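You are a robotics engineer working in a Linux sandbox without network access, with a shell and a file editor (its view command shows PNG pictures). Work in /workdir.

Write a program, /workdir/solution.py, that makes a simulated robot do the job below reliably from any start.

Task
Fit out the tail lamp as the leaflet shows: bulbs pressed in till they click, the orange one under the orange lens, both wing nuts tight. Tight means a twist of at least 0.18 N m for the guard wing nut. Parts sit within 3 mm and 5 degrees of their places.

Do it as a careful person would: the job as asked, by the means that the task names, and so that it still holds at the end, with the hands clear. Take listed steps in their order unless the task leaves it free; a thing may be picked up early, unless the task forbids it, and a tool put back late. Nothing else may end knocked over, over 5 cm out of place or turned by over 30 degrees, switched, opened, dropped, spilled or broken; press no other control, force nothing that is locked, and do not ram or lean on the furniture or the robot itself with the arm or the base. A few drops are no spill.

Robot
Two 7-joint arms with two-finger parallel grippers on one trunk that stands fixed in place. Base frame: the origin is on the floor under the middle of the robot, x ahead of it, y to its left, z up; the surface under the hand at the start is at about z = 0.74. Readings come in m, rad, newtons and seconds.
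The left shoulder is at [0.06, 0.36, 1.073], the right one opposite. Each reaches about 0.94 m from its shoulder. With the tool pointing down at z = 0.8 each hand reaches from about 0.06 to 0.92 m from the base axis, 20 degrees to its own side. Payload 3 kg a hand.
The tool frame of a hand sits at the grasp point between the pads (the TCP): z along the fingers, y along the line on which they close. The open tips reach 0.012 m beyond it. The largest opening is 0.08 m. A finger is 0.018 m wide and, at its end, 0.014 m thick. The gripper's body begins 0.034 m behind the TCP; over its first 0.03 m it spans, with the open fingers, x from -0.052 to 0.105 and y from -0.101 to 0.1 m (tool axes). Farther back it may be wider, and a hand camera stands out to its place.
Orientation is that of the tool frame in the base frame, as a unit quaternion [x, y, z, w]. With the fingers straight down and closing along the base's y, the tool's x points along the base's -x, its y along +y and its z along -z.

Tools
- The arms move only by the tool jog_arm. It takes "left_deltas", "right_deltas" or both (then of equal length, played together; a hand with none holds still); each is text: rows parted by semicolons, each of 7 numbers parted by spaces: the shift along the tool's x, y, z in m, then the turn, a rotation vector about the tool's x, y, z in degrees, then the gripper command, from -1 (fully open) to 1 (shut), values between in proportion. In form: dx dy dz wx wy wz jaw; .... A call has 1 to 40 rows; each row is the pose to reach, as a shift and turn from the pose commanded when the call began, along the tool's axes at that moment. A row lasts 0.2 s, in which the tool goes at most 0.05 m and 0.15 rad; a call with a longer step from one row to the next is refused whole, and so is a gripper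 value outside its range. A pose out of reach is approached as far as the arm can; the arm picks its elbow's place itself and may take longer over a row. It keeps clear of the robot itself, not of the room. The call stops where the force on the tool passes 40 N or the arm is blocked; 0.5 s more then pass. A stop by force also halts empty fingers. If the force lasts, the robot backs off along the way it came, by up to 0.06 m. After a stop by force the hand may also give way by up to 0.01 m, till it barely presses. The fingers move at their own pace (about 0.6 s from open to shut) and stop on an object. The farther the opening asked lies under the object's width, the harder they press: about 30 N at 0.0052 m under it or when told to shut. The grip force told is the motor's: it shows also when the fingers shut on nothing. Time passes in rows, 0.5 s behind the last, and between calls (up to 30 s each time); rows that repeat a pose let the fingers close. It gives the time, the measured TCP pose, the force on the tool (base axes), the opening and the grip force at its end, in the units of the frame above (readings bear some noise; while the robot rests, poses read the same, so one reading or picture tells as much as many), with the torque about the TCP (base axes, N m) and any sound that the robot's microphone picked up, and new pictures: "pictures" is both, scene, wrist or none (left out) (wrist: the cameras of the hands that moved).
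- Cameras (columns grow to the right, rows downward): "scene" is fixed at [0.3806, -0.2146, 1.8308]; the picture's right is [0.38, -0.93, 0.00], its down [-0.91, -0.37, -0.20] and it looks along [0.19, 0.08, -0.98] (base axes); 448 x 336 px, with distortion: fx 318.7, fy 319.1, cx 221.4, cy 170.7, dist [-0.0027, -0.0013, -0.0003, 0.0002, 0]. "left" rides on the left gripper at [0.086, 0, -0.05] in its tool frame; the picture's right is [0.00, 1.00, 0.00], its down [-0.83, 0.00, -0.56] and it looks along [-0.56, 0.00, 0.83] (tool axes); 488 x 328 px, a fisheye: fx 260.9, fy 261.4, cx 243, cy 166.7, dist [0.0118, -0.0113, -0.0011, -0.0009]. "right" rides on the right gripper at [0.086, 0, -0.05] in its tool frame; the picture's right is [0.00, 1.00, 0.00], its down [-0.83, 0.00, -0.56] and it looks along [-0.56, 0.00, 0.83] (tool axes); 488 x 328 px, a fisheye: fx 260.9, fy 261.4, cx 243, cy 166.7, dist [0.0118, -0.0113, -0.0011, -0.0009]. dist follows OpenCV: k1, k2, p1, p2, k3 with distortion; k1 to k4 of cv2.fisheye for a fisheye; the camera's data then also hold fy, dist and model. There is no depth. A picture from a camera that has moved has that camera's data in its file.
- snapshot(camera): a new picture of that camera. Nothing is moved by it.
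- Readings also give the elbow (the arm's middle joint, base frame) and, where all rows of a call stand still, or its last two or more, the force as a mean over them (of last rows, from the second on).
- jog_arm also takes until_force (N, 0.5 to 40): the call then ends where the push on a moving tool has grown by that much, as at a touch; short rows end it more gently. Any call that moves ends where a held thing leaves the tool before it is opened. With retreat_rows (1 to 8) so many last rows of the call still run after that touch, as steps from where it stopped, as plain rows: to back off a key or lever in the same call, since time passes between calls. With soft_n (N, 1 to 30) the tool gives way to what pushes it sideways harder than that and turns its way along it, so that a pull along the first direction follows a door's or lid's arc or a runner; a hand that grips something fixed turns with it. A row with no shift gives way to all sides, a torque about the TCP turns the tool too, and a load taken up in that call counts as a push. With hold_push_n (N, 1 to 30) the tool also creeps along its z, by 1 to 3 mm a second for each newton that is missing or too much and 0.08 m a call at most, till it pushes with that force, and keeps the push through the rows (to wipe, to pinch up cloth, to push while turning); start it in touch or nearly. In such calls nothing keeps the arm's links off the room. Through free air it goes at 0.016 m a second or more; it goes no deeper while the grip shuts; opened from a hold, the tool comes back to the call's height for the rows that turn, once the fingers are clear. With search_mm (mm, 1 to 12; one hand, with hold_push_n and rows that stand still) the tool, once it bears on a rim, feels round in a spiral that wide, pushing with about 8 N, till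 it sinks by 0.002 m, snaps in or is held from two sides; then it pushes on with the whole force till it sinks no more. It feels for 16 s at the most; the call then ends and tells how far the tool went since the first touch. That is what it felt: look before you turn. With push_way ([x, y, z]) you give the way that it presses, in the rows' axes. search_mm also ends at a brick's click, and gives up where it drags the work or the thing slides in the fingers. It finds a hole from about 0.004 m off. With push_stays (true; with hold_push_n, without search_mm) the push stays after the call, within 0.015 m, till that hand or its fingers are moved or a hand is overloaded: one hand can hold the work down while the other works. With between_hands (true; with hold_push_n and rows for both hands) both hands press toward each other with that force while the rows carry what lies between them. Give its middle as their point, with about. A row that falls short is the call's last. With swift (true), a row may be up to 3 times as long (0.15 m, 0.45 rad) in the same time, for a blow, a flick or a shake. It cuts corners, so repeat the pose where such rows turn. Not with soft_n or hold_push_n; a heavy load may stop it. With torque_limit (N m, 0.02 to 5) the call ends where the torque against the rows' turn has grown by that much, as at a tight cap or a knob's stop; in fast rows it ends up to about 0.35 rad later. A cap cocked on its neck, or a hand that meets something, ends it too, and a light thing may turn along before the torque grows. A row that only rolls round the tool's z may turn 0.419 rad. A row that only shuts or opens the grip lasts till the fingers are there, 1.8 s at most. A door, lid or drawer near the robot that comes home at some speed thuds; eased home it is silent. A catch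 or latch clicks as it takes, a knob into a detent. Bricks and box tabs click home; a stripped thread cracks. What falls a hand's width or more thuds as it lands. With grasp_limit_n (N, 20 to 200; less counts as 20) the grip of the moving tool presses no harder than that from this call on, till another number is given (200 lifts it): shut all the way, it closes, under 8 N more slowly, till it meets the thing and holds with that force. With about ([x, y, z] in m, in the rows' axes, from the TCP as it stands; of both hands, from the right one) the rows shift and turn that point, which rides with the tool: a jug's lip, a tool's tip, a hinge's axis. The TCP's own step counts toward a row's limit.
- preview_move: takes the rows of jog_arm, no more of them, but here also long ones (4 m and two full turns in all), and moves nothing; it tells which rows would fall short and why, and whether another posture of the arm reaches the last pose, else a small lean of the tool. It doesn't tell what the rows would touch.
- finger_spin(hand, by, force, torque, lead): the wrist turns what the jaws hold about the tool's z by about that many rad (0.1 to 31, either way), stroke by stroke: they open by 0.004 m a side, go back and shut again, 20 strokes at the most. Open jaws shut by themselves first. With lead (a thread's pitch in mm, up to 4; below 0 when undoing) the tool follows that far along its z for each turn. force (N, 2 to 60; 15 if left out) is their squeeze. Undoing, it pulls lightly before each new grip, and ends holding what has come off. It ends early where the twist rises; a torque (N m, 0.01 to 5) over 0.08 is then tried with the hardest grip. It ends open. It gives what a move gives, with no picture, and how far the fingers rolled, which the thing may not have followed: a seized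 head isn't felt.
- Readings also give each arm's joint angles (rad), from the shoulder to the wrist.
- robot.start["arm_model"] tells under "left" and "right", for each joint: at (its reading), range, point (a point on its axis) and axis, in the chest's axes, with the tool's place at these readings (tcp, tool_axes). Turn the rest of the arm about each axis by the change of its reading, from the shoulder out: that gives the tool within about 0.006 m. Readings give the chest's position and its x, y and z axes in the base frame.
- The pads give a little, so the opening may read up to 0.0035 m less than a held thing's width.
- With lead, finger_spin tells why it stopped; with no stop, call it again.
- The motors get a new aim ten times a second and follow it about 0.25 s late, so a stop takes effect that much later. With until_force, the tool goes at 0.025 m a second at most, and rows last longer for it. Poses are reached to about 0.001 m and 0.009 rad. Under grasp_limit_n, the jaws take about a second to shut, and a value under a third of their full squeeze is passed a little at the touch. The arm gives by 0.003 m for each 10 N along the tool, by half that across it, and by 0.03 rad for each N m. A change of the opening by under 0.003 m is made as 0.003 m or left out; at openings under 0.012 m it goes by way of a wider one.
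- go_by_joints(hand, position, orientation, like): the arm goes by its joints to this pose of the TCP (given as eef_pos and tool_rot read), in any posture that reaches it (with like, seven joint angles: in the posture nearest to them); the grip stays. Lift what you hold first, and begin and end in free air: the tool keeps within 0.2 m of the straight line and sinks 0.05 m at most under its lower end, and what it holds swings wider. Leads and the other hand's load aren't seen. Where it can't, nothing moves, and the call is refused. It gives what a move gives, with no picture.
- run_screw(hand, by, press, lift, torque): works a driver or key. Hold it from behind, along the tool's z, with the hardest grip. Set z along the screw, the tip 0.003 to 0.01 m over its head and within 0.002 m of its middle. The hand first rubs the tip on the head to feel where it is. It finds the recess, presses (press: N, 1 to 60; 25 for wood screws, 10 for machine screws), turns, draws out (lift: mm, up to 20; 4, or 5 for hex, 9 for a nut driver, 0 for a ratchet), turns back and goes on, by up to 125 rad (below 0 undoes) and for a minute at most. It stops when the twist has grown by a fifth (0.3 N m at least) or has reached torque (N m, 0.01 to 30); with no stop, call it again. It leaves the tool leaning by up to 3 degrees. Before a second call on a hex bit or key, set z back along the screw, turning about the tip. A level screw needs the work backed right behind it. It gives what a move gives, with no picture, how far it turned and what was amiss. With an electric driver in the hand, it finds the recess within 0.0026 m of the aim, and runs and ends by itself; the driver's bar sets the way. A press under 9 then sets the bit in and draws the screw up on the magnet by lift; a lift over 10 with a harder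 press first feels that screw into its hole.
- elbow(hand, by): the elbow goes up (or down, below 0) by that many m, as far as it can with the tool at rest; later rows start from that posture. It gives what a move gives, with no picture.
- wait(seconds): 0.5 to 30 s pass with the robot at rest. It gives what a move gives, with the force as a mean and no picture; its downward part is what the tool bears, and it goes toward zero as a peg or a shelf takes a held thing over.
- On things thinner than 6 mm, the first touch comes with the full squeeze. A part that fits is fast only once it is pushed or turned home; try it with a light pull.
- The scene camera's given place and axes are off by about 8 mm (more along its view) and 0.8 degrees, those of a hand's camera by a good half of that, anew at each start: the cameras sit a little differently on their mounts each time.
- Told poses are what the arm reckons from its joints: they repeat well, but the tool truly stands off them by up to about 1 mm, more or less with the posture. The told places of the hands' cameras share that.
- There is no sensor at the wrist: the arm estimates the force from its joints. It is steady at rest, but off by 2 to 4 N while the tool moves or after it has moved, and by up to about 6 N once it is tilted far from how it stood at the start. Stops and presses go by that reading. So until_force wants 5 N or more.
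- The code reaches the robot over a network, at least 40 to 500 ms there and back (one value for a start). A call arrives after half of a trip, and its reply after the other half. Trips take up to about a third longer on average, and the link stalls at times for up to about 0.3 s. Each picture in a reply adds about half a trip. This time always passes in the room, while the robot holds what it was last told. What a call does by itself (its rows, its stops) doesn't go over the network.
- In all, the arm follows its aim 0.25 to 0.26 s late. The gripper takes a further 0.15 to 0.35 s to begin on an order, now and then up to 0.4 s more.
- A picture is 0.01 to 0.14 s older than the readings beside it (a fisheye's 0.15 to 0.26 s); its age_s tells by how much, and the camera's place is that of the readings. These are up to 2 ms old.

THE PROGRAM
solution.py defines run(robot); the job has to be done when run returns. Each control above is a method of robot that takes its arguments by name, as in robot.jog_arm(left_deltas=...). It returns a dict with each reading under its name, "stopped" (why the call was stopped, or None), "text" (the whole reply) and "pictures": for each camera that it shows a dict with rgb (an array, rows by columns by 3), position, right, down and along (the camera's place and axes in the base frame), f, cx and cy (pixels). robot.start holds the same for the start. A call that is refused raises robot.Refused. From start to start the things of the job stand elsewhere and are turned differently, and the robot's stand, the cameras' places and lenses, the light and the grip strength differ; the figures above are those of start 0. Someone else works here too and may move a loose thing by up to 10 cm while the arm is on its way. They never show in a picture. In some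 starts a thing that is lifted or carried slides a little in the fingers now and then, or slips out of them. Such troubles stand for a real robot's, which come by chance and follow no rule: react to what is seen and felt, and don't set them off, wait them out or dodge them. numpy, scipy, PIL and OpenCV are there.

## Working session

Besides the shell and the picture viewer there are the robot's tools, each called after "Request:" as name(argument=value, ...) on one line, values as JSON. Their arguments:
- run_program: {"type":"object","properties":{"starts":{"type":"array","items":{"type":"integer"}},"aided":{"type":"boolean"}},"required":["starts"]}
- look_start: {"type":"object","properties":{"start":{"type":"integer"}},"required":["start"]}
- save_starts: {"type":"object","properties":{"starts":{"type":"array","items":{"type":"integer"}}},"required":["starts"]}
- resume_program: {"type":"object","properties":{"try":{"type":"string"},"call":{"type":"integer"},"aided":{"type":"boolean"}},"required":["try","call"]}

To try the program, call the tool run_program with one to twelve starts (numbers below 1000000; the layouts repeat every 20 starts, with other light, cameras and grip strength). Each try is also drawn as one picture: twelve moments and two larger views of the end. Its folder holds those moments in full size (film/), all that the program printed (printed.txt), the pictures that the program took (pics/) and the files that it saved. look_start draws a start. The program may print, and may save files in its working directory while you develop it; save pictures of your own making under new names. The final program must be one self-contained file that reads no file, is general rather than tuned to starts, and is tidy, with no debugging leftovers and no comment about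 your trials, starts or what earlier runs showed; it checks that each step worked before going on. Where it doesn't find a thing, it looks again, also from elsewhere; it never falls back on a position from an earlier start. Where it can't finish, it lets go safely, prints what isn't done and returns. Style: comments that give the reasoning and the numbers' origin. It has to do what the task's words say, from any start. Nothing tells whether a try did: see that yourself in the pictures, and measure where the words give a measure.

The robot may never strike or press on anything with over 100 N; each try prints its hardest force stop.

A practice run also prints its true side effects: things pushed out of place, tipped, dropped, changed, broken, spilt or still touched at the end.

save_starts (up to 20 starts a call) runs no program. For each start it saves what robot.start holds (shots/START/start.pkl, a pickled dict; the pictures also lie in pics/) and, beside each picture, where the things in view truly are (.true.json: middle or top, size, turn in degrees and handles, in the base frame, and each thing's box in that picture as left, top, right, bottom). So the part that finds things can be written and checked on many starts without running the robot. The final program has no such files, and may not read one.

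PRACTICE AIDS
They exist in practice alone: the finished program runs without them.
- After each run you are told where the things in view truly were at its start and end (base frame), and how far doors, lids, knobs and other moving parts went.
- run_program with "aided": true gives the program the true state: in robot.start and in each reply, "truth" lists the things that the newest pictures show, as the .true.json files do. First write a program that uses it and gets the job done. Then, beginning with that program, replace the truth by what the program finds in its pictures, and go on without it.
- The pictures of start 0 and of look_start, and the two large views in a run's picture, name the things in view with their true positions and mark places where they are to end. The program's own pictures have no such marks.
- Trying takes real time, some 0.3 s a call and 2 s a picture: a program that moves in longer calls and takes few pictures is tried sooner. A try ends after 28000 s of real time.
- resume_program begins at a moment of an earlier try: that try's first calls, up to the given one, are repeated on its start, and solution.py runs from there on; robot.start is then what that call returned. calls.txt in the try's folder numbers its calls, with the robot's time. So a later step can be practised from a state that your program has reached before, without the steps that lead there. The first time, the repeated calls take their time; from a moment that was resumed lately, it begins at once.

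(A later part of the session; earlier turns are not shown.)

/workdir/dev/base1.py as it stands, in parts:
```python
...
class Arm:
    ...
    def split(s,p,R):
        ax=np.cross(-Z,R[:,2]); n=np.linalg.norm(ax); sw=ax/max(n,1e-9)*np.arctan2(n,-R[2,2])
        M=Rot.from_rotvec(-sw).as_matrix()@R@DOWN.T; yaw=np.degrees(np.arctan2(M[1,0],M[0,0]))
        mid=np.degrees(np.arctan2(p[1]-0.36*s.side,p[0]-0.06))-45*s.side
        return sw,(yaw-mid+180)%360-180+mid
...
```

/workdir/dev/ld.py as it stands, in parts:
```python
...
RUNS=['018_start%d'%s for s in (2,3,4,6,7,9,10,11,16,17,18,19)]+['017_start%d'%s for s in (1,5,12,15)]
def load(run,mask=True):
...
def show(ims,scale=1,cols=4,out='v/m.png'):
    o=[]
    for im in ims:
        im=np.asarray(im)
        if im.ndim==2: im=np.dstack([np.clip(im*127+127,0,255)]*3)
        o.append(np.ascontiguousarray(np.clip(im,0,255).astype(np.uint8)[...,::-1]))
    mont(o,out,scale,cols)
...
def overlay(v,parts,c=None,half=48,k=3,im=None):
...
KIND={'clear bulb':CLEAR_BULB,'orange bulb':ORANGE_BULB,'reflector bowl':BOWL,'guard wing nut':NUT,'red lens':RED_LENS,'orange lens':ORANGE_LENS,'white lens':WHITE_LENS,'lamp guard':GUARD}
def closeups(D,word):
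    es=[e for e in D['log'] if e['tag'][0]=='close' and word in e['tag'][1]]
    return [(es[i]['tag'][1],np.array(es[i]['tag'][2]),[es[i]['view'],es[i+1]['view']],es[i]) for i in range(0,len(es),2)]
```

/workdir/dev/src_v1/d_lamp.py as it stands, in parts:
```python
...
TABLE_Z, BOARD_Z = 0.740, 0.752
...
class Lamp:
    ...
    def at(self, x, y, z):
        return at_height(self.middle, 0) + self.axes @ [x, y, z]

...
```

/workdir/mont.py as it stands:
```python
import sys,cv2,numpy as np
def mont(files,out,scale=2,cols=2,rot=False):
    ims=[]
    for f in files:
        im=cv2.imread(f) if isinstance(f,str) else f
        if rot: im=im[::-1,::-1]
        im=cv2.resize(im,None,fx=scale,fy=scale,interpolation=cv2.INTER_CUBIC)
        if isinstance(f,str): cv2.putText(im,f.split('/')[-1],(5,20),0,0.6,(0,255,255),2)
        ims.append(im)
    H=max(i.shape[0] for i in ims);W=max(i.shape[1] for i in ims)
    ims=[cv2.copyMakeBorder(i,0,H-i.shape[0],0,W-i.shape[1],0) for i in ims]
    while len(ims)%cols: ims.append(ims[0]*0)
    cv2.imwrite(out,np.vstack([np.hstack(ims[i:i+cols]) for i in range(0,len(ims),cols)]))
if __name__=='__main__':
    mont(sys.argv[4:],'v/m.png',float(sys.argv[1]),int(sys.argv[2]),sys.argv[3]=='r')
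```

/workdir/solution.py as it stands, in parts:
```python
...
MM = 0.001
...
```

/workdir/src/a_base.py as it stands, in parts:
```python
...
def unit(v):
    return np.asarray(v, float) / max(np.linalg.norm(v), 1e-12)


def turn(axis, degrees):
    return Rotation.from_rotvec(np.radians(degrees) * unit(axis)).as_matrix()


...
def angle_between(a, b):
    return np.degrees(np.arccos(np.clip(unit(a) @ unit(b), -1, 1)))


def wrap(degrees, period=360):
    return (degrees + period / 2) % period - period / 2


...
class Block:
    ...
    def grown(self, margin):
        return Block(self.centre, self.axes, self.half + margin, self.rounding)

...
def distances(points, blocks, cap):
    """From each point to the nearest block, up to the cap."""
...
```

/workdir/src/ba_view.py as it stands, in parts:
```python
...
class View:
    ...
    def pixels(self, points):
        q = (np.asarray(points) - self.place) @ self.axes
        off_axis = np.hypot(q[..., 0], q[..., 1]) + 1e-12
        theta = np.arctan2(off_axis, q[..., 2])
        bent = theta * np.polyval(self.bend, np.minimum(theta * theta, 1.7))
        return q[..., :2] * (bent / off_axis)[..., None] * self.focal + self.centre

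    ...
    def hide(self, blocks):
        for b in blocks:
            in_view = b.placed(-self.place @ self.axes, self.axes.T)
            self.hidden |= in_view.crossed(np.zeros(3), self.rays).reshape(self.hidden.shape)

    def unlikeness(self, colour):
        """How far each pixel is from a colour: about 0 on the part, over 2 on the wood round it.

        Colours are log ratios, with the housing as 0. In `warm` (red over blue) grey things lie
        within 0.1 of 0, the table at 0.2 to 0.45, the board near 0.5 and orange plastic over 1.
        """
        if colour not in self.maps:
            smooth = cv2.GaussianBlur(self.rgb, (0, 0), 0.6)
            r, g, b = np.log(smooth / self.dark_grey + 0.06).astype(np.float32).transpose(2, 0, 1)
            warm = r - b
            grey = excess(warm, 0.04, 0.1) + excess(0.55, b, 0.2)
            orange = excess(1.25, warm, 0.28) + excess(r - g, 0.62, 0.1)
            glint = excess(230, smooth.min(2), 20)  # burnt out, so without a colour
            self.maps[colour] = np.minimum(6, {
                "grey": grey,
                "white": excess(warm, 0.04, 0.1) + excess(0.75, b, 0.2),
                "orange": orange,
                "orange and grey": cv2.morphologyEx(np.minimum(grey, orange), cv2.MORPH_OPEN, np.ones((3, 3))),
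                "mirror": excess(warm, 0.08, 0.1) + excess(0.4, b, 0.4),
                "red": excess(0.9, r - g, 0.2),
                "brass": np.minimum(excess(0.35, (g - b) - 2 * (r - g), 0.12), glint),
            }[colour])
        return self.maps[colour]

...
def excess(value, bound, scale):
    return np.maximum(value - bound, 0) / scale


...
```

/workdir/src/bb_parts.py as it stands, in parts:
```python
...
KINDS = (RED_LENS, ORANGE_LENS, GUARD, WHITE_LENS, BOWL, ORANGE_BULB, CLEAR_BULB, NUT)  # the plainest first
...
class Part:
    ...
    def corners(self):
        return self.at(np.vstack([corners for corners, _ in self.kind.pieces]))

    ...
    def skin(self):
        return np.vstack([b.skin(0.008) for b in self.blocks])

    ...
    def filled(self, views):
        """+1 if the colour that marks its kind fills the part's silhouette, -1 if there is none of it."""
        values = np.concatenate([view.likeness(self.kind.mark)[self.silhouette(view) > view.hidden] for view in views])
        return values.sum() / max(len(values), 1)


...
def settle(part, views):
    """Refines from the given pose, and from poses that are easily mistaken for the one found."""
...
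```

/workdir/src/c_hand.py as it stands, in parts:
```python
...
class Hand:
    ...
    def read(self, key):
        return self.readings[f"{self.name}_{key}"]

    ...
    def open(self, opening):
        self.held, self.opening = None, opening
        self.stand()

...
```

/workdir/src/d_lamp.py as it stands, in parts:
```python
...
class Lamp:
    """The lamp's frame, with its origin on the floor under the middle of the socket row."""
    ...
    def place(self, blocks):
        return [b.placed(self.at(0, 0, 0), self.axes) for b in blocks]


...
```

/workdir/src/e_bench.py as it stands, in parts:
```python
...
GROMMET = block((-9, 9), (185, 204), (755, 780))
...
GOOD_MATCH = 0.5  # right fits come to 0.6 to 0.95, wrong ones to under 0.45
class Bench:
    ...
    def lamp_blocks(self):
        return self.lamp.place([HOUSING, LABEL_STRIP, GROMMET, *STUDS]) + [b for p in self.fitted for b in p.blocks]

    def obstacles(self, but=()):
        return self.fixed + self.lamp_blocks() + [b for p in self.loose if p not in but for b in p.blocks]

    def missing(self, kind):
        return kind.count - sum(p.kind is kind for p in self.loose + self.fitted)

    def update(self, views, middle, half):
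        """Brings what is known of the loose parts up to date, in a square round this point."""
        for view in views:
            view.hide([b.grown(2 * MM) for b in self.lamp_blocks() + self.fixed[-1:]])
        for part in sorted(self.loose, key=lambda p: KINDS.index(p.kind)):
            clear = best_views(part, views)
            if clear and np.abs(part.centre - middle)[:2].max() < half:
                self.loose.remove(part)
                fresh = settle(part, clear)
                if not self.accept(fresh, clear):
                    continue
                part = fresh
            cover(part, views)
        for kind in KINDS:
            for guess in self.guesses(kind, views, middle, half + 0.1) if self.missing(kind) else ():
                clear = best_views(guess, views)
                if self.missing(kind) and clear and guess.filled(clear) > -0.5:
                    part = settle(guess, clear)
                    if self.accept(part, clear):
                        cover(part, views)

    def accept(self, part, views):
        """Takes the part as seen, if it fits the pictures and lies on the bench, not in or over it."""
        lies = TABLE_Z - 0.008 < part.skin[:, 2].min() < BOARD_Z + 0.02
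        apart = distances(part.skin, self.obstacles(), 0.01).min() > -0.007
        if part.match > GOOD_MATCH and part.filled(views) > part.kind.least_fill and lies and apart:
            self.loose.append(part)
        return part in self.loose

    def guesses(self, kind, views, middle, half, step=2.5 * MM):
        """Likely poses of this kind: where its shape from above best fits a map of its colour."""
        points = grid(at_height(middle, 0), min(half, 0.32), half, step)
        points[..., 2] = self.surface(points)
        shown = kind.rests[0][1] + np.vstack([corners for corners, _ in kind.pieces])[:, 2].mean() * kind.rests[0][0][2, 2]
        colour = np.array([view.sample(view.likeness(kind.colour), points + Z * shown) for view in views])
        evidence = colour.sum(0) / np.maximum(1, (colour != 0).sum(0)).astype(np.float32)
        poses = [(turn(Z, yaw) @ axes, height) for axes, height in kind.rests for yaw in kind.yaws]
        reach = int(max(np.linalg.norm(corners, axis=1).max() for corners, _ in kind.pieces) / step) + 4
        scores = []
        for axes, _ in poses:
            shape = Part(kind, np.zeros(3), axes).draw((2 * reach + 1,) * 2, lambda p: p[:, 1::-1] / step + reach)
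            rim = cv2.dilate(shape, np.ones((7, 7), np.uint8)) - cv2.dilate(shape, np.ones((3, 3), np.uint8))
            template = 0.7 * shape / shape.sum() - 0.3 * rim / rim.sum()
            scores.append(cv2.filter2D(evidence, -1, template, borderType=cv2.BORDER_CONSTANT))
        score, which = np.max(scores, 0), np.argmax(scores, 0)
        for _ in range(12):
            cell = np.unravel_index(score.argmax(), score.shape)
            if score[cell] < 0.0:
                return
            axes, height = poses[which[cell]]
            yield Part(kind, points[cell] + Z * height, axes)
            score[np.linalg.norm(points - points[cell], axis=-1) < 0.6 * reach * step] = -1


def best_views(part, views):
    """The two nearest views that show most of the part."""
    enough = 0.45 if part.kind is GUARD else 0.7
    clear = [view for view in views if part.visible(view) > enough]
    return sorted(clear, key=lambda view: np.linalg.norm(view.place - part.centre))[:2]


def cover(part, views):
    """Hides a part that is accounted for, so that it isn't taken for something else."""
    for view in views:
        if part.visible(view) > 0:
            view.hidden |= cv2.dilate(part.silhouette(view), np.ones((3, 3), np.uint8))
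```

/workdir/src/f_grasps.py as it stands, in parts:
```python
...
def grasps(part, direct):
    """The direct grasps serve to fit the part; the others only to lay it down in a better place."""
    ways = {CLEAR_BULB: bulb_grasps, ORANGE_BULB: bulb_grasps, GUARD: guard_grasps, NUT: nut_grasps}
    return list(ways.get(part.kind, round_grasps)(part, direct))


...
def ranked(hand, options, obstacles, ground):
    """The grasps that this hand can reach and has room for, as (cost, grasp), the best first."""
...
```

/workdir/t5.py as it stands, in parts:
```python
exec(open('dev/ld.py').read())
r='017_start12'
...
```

View /workdir/v/m.png

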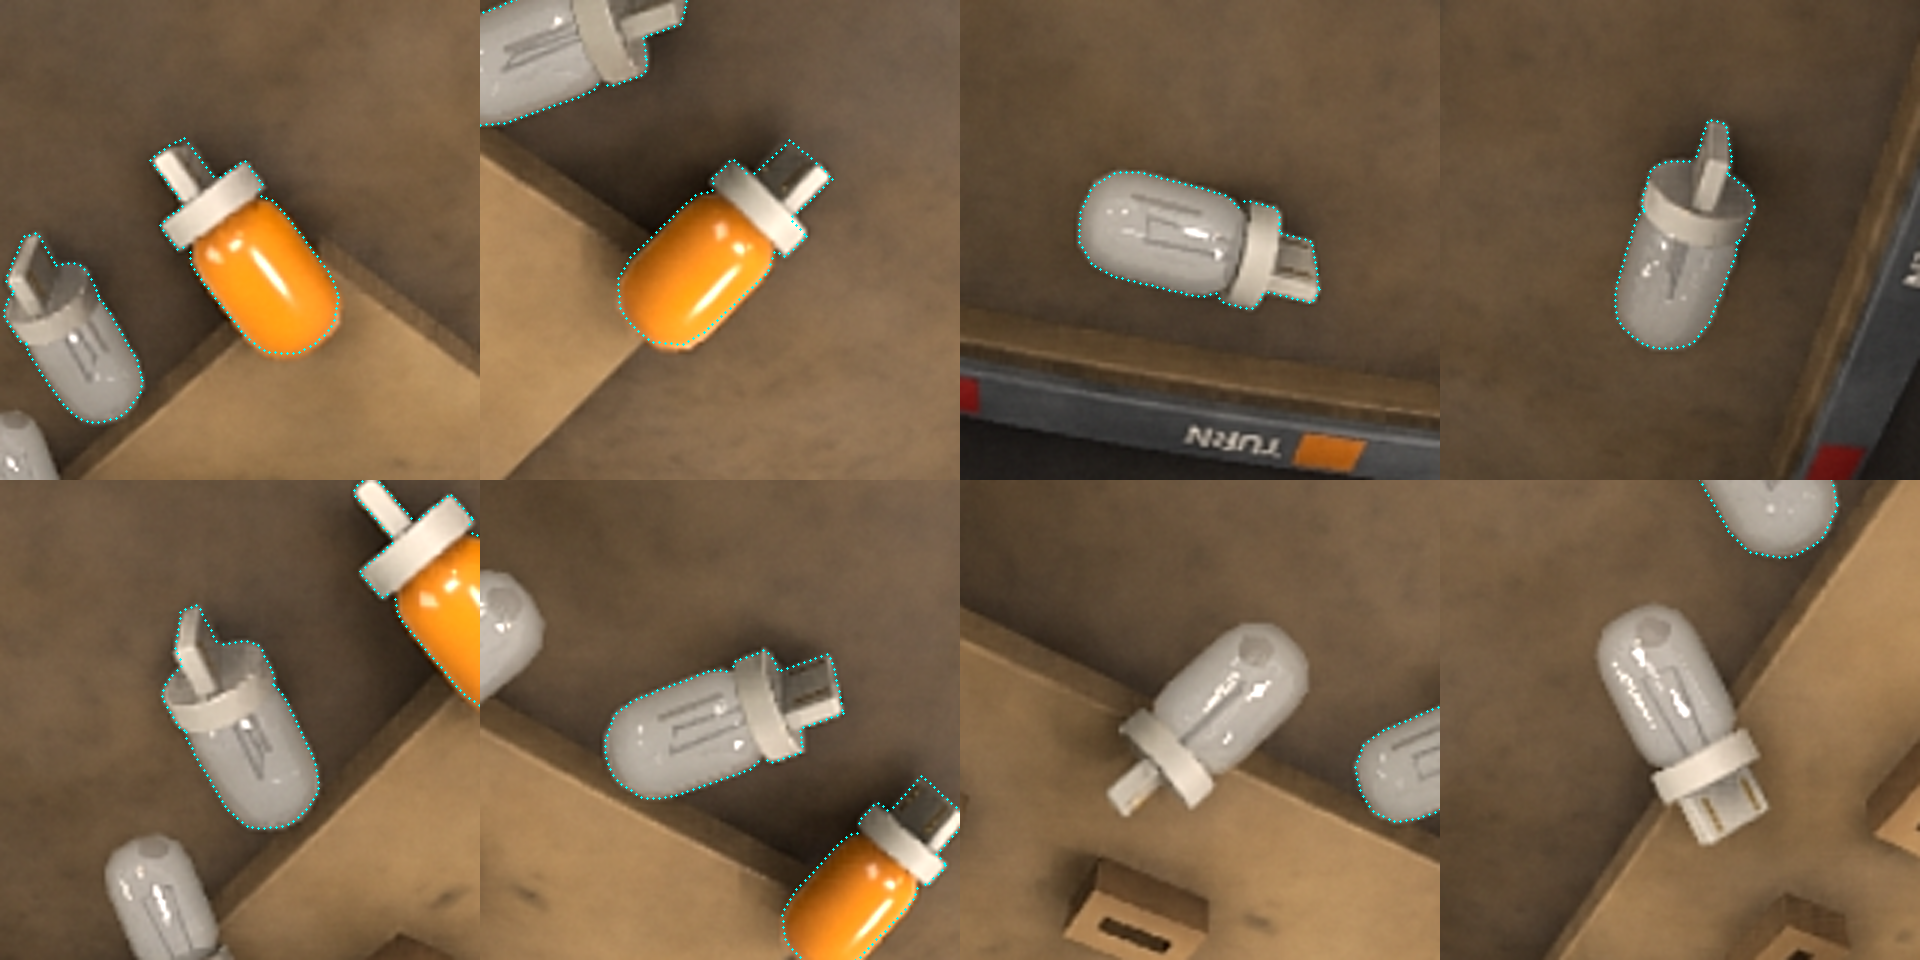

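```bash
cd /workdir && python3 - <<'E'
def sub(f,a,b):
    s=open(f).read(); assert a in s,(f,a); open(f,'w').write(s.replace(a,b))
s=open('src/e_bench.py').read()
i=s.index('    def update('); j=s.index('    def guesses(')
s=s[:i]+'''    def update(self, views, middle, half):
        """Brings what is known of the loose parts up to date, in a square round this point."""
        for view in views:
            view.hide([b.grown(2 * MM) for b in self.lamp_blocks() + self.fixed[-1:]])
        near = [p for p in self.loose if np.abs(p.centre - middle)[:2].max() < half and best_views(p, views)]
        self.loose = [p for p in self.loose if p not in near]
        for part in self.loose:
            cover(part, views)
        for kind in KINDS:
            for part in near:
                if part.kind is kind:
                    self.admit(part, views)
            for guess in self.guesses(kind, views, middle, half + 0.1) if self.missing(kind) else ():
                if self.missing(kind):
                    self.admit(guess, views)

    def admit(self, guess, views):
        """Fits the guess to the pictures, and keeps it if it matches and lies free on the bench."""
        clear = best_views(guess, views)
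        if not clear or guess.filled(clear) < -0.7:
            return
        part = settle(guess, clear)
        seen = part.match > GOOD_MATCH and part.filled(clear) > part.kind.least_fill and best_views(part, clear)
        lies = TABLE_Z - 0.008 < part.corners[:, 2].min() < BOARD_Z + 0.02
        if seen and lies and distances(part.skin, self.obstacles(), 0.01).min() > -0.007:
            cover(part, views)
            self.loose.append(self.rested(part, unit(part.centre - np.mean([v.place for v in clear], 0))))

    def rested(self, part, sight):
        """Pictures tell distance and tilt least well, so a part that nearly lies flat is laid flat."""
        axes, off = part.axes, wrap(part.tilt, 90)
        if abs(off) < 7:
            axes = turn(np.cross(axes[:, 2], Z), off) @ axes
        gap = distances(Part(part.kind, part.centre, axes).corners, self.ground, 0.01).min()
        return Part(part.kind, part.centre - sight / sight[2] * gap * (gap < 0.004), axes, part.match)

'''+s[j:]
open('src/e_bench.py','w').write(s)
sub('src/ba_view.py','orange = excess(1.25, warm, 0.28) + excess(r - g, 0.62, 0.1)','orange = excess(1.25, warm, 0.28) + excess(r - g, 0.62, 0.1) + excess(0.9, r, 0.3)')
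E
cat > t4.py <<'E'
exec(open('dev/ld.py').read())
out={}
for r in RUNS[int(sys.argv[1]):int(sys.argv[2])]:
    D=load(r); m,H,yaw=D['info']['left']; b=Bench(Lamp(H,yaw)); t0=time.time()
    b.update([e['view'] for e in D['log'] if e['tag']=='survey'],b.lamp.at(0,0,0),0.5)
    s=' MISSING %s'%[k.name for k in KINDS if b.missing(k)]
    for name,c,views,e in closeups(D,''):
        b.update(views,c,0.05)
        ps=[p for p in b.loose if p.kind is KIND[name]]; p=min(ps,key=lambda p:np.linalg.norm(p.centre-c)) if ps else None
        t=min([t for t in e['truth'] if t['name']==name],key=lambda t:np.linalg.norm(c-t['centre']),default=None)
        if p is None or t is None: s+=' %s LOST'%name; continue
        d=np.linalg.norm(p.centre-t['centre'])*1000; dt=min(abs(p.tilt-t['tilt']),999)
        s+=' %s %.1f/%.0f/%.2f%s'%(name[0]+name.split()[-1][:2],d,dt,p.match,' !!!' if d>2.5 or dt>8 else '')
    print(r,'%.0fs'%(time.time()-t0),s,[k.name for k in KINDS if b.missing(k)])
    pickle.dump((H,yaw,[(KINDS.index(p.kind),p.centre,p.axes) for p in b.loose]),open('v/state_%s.pkl'%r.split('start')[1],'wb'))
E
(OMP_NUM_THREADS=1 python3 t4.py 0 8 > v/a.txt 2>&1 & OMP_NUM_THREADS=1 python3 t4.py 8 16 > v/b.txt 2>&1; wait); cat v/a.txt v/b.txt
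cat > t3.py <<'E'
exec(open('dev/ld.py').read())
class FH(Hand):
    def __init__(s,name): s.name=name; s.side=1 if name=='left' else -1; s.shoulder=np.array([0.06,0.36*s.side,1.073])
L,R=FH('left'),FH('right')
for f in sorted(glob.glob('v/state_*.pkl')):
    H,yaw,ps=pickle.load(open(f,'rb'))
    b=Bench(Lamp(H,yaw)); b.loose=[Part(KINDS[k],c,a) for k,c,a in ps]
    out=''; t0=time.time()
    for kinds in ((CLEAR_BULB,ORANGE_BULB),(BOWL,),(ORANGE_LENS,RED_LENS,WHITE_LENS),(GUARD,),(NUT,)):
        while True:
            ps=[p for p in b.loose if p.kind in kinds]
            if not ps: break
            best=None
            for direct in (True,False):
                opts=[(c,hd,p,g) for p in ps for hd in ((L,) if direct and kinds[0] in (CLEAR_BULB,NUT) else (L,R)) for c,g in ranked(hd,grasps(p,direct),b.obstacles([p]),b.ground)[:1]]
                if opts: best=min(opts,key=lambda o:o[0]); break
            if not best: out+=' NONE:%s%s'%(ps[0].kind.name,ps[0].centre); b.loose.remove(ps[0]); continue
            c,hd,p,g=best; b.loose.remove(p)
            if not direct or c>3: out+=' [%s %s c%.1f lean%.0f w%.0f %s]'%(p.kind.name,'direct' if direct else 'RELOC',c,angle_between(g.axes[:,2],-Z),g.width*1000,hd.name[0])
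    print(f[8:-4],'%.1fs'%(time.time()-t0),out)
E
python3 t3.py
```

```text
018_start2 4s  MISSING [] obu 2.1/0/0.86 cbu 1.3/0/0.87 cbu 1.5/0/0.92 cbu 1.5/0/0.84 gnu 1.0/0/0.84 gnu 1.6/0/0.89 rbo 0.9/0/0.88 rbo 3.8/1/0.86 !!! rbo 2.1/0/0.91 rbo 2.1/0/0.89 []
018_start3 3s  MISSING [] obu 1.1/0/0.85 cbu 1.3/0/0.91 cbu 1.4/0/0.90 cbu 1.2/0/0.93 gnu 1.7/0/0.85 gnu 0.5/0/0.86 rbo 3.0/0/0.84 !!! rbo 2.7/0/0.93 !!! rbo 3.3/0/0.91 !!! rbo 3.1/0/0.92 !!! []
018_start4 4s  MISSING [] obu 1.6/0/0.83 cbu 1.2/0/0.88 cbu 1.6/0/0.85 cbu 2.0/0/0.82 gnu 0.1/0/0.83 gnu 1.2/0/0.84 rbo 2.1/0/0.77 rbo 2.1/0/0.79 rbo 2.1/0/0.81 rbo 2.1/0/0.77 []
018_start6 3s  MISSING [] obu 1.4/0/0.80 cbu 0.7/0/0.85 cbu 0.3/0/0.88 cbu 0.6/0/0.81 gnu 0.9/0/0.82 gnu 1.0/0/0.89 rbo 2.0/0/0.89 rbo 2.1/0/0.89 rbo 2.3/0/0.88 rbo 2.1/0/0.88 []
018_start7 4s  MISSING [] obu 1.0/1/0.85 cbu 0.3/0/0.92 cbu 1.2/0/0.91 cbu 0.9/0/0.90 gnu 0.3/0/0.83 gnu 0.4/0/0.82 rbo 2.5/0/0.72 rbo 2.6/0/0.81 !!! rbo 3.5/0/0.79 !!! rbo 2.6/0/0.84 !!! []
018_start9 4s  MISSING [] obu 1.7/0/0.84 cbu 1.0/0/0.79 cbu 1.3/0/0.83 cbu 1.6/0/0.79 gnu 1.6/3/0.83 gnu 1.7/0/0.78 rbo 2.3/0/0.93 rbo 2.3/0/0.88 rbo 2.2/0/0.90 rbo 2.2/0/0.88 []
018_start10 3s  MISSING [] obu 0.6/0/0.73 cbu 1.3/0/0.86 cbu 1.9/1/0.88 cbu 1.5/0/0.88 gnu 2.1/0/0.89 gnu 1.5/0/0.83 rbo 2.6/0/0.87 !!! rbo 2.5/0/0.88 rbo 3.1/0/0.92 !!! rbo 2.8/0/0.90 !!! []
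018_start11 4s  MISSING [] obu 1.6/0/0.81 cbu 1.7/0/0.90 cbu 1.8/1/0.84 cbu 1.2/0/0.81 gnu 2.0/0/0.89 gnu 1.0/0/0.78 rbo 2.1/0/0.83 rbo 2.1/0/0.86 rbo 2.1/0/0.87 rbo 2.0/0/0.89 []
018_start16 4s  MISSING [] obu 0.3/0/0.86 cbu 1.1/0/0.92 cbu 0.2/0/0.89 cbu 1.0/0/0.88 gnu 0.9/8/0.85 gnu 0.5/0/0.82 rbo 2.3/0/0.86 rbo 2.9/0/0.81 !!! rbo 2.4/0/0.89 rbo 2.4/0/0.88 []
018_start17 5s  MISSING [] obu 1.0/0/0.76 cbu 0.9/0/0.88 cbu 0.8/0/0.85 cbu 0.4/0/0.83 gnu 1.5/0/0.84 gnu 2.2/0/0.69 rbo 2.4/0/0.78 rbo 4.1/0/0.81 !!! rbo 2.6/0/0.87 !!! rbo 2.4/0/0.85 []
018_start18 4s  MISSING [] obu 1.4/0/0.89 cbu 1.1/0/0.90 cbu 1.6/0/0.86 cbu 1.5/0/0.79 gnu 0.9/0/0.88 gnu 2.3/0/0.81 rbo 2.3/0/0.80 rbo 2.2/0/0.83 rbo 2.2/0/0.81 rbo 2.2/0/0.73 []
018_start19 3s  MISSING [] obu 1.4/0/0.81 cbu 0.8/0/0.91 cbu 1.6/1/0.89 cbu 1.4/0/0.92 gnu 1.6/0/0.81 gnu 0.7/0/0.86 rbo 2.1/0/0.84 rbo 2.1/0/0.86 rbo 2.2/0/0.88 rbo 2.1/0/0.87 []
017_start1 4s  MISSING [] obu 0.4/0/0.82 cbu 1.2/0/0.93 cbu 1.6/0/0.92 cbu 1.0/0/0.93 gnu 0.8/0/0.88 gnu 1.5/0/0.86 rbo 0.9/1/0.74 rbo 0.8/0/0.79 rbo 2.6/0/0.74 !!! rbo 2.4/0/0.75 []
017_start5 3s  MISSING [] obu 0.3/0/0.81 cbu 0.8/0/0.93 cbu 1.1/0/0.92 cbu 0.7/0/0.82 gnu 0.7/0/0.88 gnu 0.8/0/0.90 rbo 2.6/0/0.84 !!! rbo 2.7/0/0.86 !!! rbo 2.8/0/0.87 !!! rbo 2.7/0/0.89 !!! []
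017_start12 3s  MISSING [] obu 0.8/4/0.81 cbu 0.9/0/0.94 cbu 0.8/0/0.91 cbu 54.8/32/0.91 !!! gnu 1.1/0/0.88 gnu 1.3/0/0.87 rbo 2.4/0/0.93 rbo 0.5/0/0.93 rbo 3.7/0/0.92 !!! rbo 2.9/0/0.92 !!! ['clear bulb']
017_start15 4s  MISSING [] obu 0.1/0/0.87 cbu 0.9/2/0.88 cbu 0.6/0/0.89 cbu 0.7/0/0.87 gnu 0.8/0/0.85 gnu 1.1/0/0.89 rbo 2.3/0/0.82 rbo 2.3/0/0.87 rbo 2.4/0/0.81 rbo 2.3/0/0.88 []
1 2.7s  [orange bulb direct c4.1 lean0 w19 l] [guard RELOC c1.0 lean10 w16 r] [wing nut RELOC c0.0 lean0 w30 l]
10 2.8s  [clear bulb direct c5.9 lean0 w19 l] [orange bulb RELOC c9.2 lean0 w45 l] NONE:clear bulb[0.528 0.226 0.75 ] [guard RELOC c1.3 lean13 w16 r]
11 2.3s  [orange lens direct c4.4 lean19 w56 r] [guard RELOC c1.3 lean13 w16 r] [wing nut RELOC c3.7 lean0 w20 l]
12 2.0s  [guard RELOC c2.5 lean25 w16 r] [wing nut RELOC c1.8 lean0 w30 l] [wing nut RELOC c6.1 lean16 w20 l]
15 3.2s  [orange bulb direct c3.7 lean12 w19 l] NONE:clear bulb[0.586 0.244 0.762] NONE:clear bulb[0.563 0.203 0.762] [wing nut RELOC c3.7 lean0 w20 l]
16 3.2s  [orange bulb direct c3.6 lean12 w19 l] NONE:clear bulb[0.574 0.234 0.762] NONE:clear bulb[0.478 0.242 0.75 ] [wing nut RELOC c0.0 lean0 w30 l] [wing nut RELOC c9.4 lean0 w20 l]
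17 3.4s  [clear bulb RELOC c1.3 lean0 w19 l] [orange bulb RELOC c2.2 lean0 w19 l] NONE:clear bulb[0.666 0.273 0.762] [guard RELOC c3.4 lean34 w16 r] [wing nut RELOC c3.5 lean0 w20 l] [wing nut RELOC c11.8 lean16 w20 l]
18 3.0s  NONE:clear bulb[0.528 0.25  0.762] [wing nut RELOC c0.0 lean0 w30 l]
19 2.6s  NONE:orange bulb[0.57  0.114 0.762] [wing nut RELOC c0.0 lean0 w30 l]
2 2.9s  [clear bulb RELOC c3.2 lean0 w19 l]
3 2.7s  [orange bulb direct c3.2 lean12 w19 l] [guard direct c3.3 lean0 w14 r] [wing nut RELOC c0.0 lean0 w30 l]
4 2.5s  [clear bulb direct c5.7 lean12 w19 l] [guard direct c3.1 lean0 w14 r]
5 2.7s  [clear bulb RELOC c0.0 lean0 w19 l] [clear bulb RELOC c4.4 lean0 w19 l] NONE:orange bulb[0.573 0.224 0.75 ] [guard RELOC c3.4 lean34 w16 r] [wing nut RELOC c9.8 lean24 w20 l]
6 2.7s  [clear bulb direct c3.3 lean0 w19 l] [orange bulb RELOC c0.0 lean0 w19 l] [guard RELOC c1.3 lean13 w16 l] [wing nut RELOC c4.3 lean0 w20 l]
7 2.6s  [guard RELOC c1.6 lean16 w16 l]
9 3.0s  [clear bulb RELOC c0.0 lean0 w19 l] [clear bulb RELOC c10.1 lean0 w45 l] [guard RELOC c1.0 lean10 w16 r] NONE:wing nut[0.775 0.327 0.75 ]
```

```bash
cd /workdir && sed -i 's/b.skin(0.008) for b in self.blocks/b.skin(0.004) for b in self.blocks/' src/bb_parts.py && sed -i 's/Part(part.kind, part.centre, axes).corners, self.ground/Part(part.kind, part.centre, axes).skin, self.ground/' src/e_bench.py && cat > t5.py <<'E'
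exec(open('dev/ld.py').read())
r='017_start12'
D=load(r); m,H,yaw=D['info']['left']; b=Bench(Lamp(H,yaw))
b.update([e['view'] for e in D['log'] if e['tag']=='survey'],b.lamp.at(0,0,0),0.5)
V=[e['view'] for e in D['log'] if e['tag']=='survey']
for p in b.loose: print(p.kind.name,p.centre,p.match)
ims=[]
for s,c in ((10,[0.528,0.226]),(15,[0.575,0.225]),(16,[0.574,0.234]),(16,[0.478,0.242]),(17,[0.666,0.273]),(18,[0.528,0.25]),(19,[0.57,0.114]),(5,[0.573,0.224]),(9,[0.775,0.327]),(9,[0.62,0.22]),(16,[0.618,0.379]),(10,[0.653,0.194])):
    D=load([r for r in RUNS if r.endswith('start%d'%s)][0]); H,yaw,ps=pickle.load(open('v/state_%d.pkl'%s,'rb')); b=Bench(Lamp(H,yaw))
    name,cc,views,e=min(closeups(D,''),key=lambda x:np.linalg.norm(x[1][:2]-c)); v=views[0]
    im=overlay(v,[Part(KINDS[k],c_,a) for k,c_,a in ps if k>4],cc,80,3)
    o=np.round(v.pixels(cc))-80
    for blk in b.fixed[:-1]+b.lamp.place([GROMMET]):
        P=blk.skin(0.002); P=P[P[:,2]>P[:,2].max()-1e-4]; uv=(v.pixels(P)-o+0.5)*3-0.5
        cv2.polylines(im,[cv2.convexHull(uv.astype(np.int32))],True,(255,0,255),1)
    cv2.putText(im,str(s),(5,25),0,0.9,(255,255,0),2); ims.append(im)
show(ims,1,4)
E
python3 t5.py
```

```text
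red lens [0.766 0.07  0.767] 0.8151355313237565
red lens [ 0.766 -0.23   0.768] 0.8283518911112004
orange lens [ 0.763 -0.129  0.773] 0.8281291736332452
guard [ 0.873 -0.08   0.771] 0.7364318257570694
white lens [ 0.766 -0.029  0.767] 0.8234008145770135
bowl [ 0.573 -0.478  0.758] 0.8623639179269584
bowl [ 0.801 -0.485  0.762] 0.9183050177449895
bowl [ 0.846 -0.34   0.763] 0.947301798408971
bowl [ 0.596 -0.339  0.763] 0.8641522981305181
orange bulb [0.579 0.316 0.756] 0.7431860141084223
clear bulb [0.568 0.269 0.75 ] 0.8848249959998002
clear bulb [0.562 0.028 0.75 ] 0.9467585772511876
clear bulb [ 0.793 -0.457  0.776] 0.8913661036975714
wing nut [0.874 0.225 0.759] 0.843669482744458
wing nut [0.739 0.213 0.759] 0.7931839888349047
```

View /workdir/v/m.png

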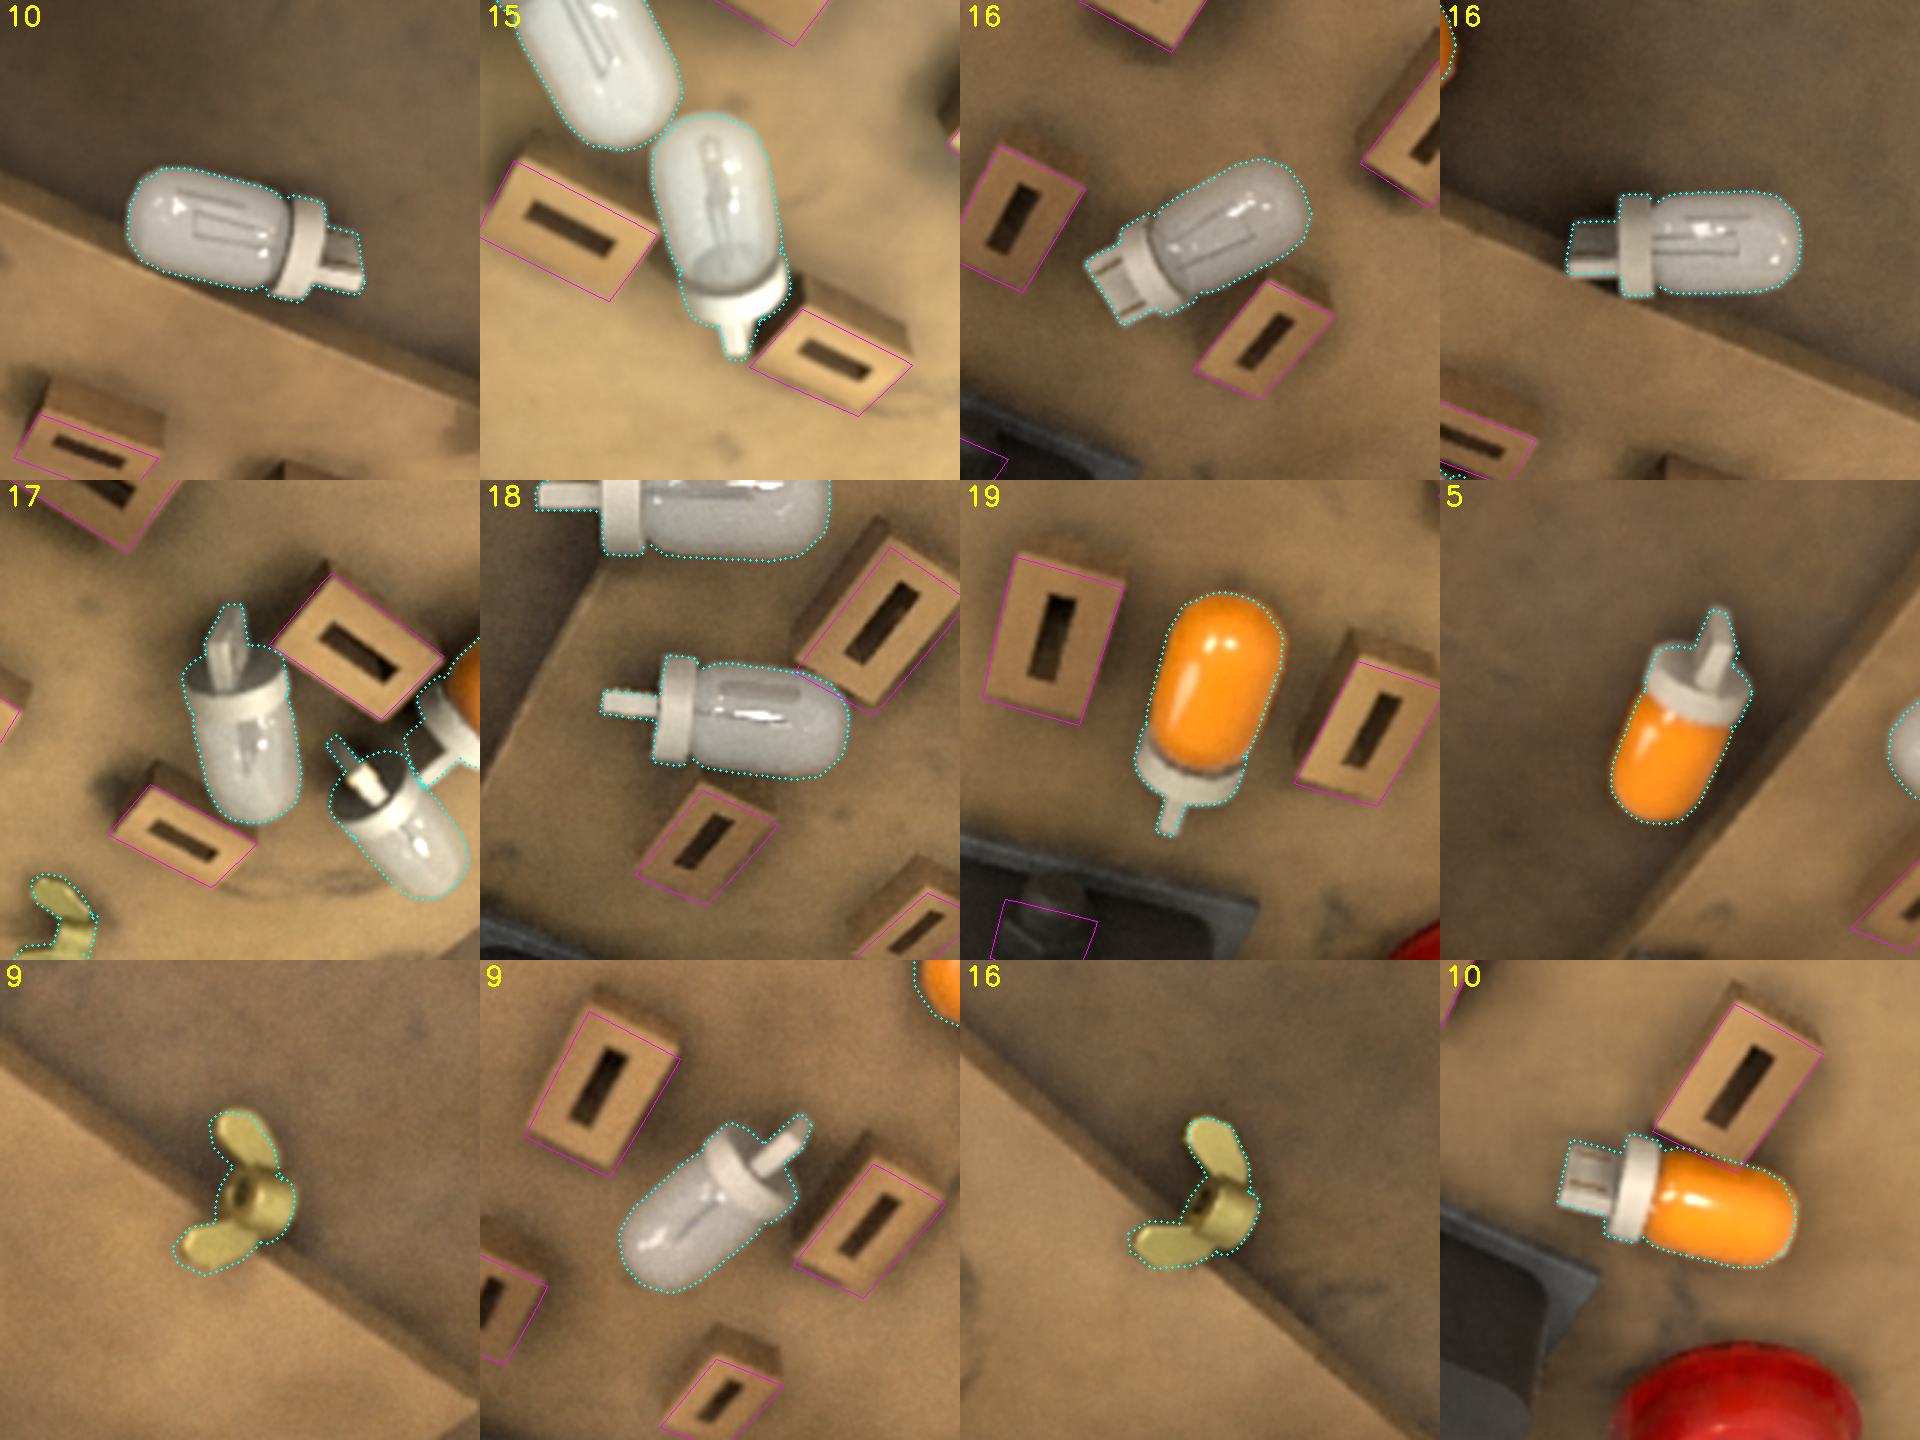

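```bash
cd /workdir && cat > t5.py <<'E'
exec(open('dev/ld.py').read())
r='017_start12'
D=load(r); m,H,yaw=D['info']['left']; b=Bench(Lamp(H,yaw))
V=[e['view'] for e in D['log'] if e['tag']=='survey']
b.update(V,b.lamp.at(0,0,0),0.5)
p=[p for p in b.loose if p.kind is CLEAR_BULB][-1]
show([overlay(v,[p],p.centre,50,4) for v in V[4:]]+[overlay(v,[p],p.centre,50,4,1.0-2*v.hidden) for v in V[4:]],1,3)
E
python3 t5.py
```

```text
(no output)
```

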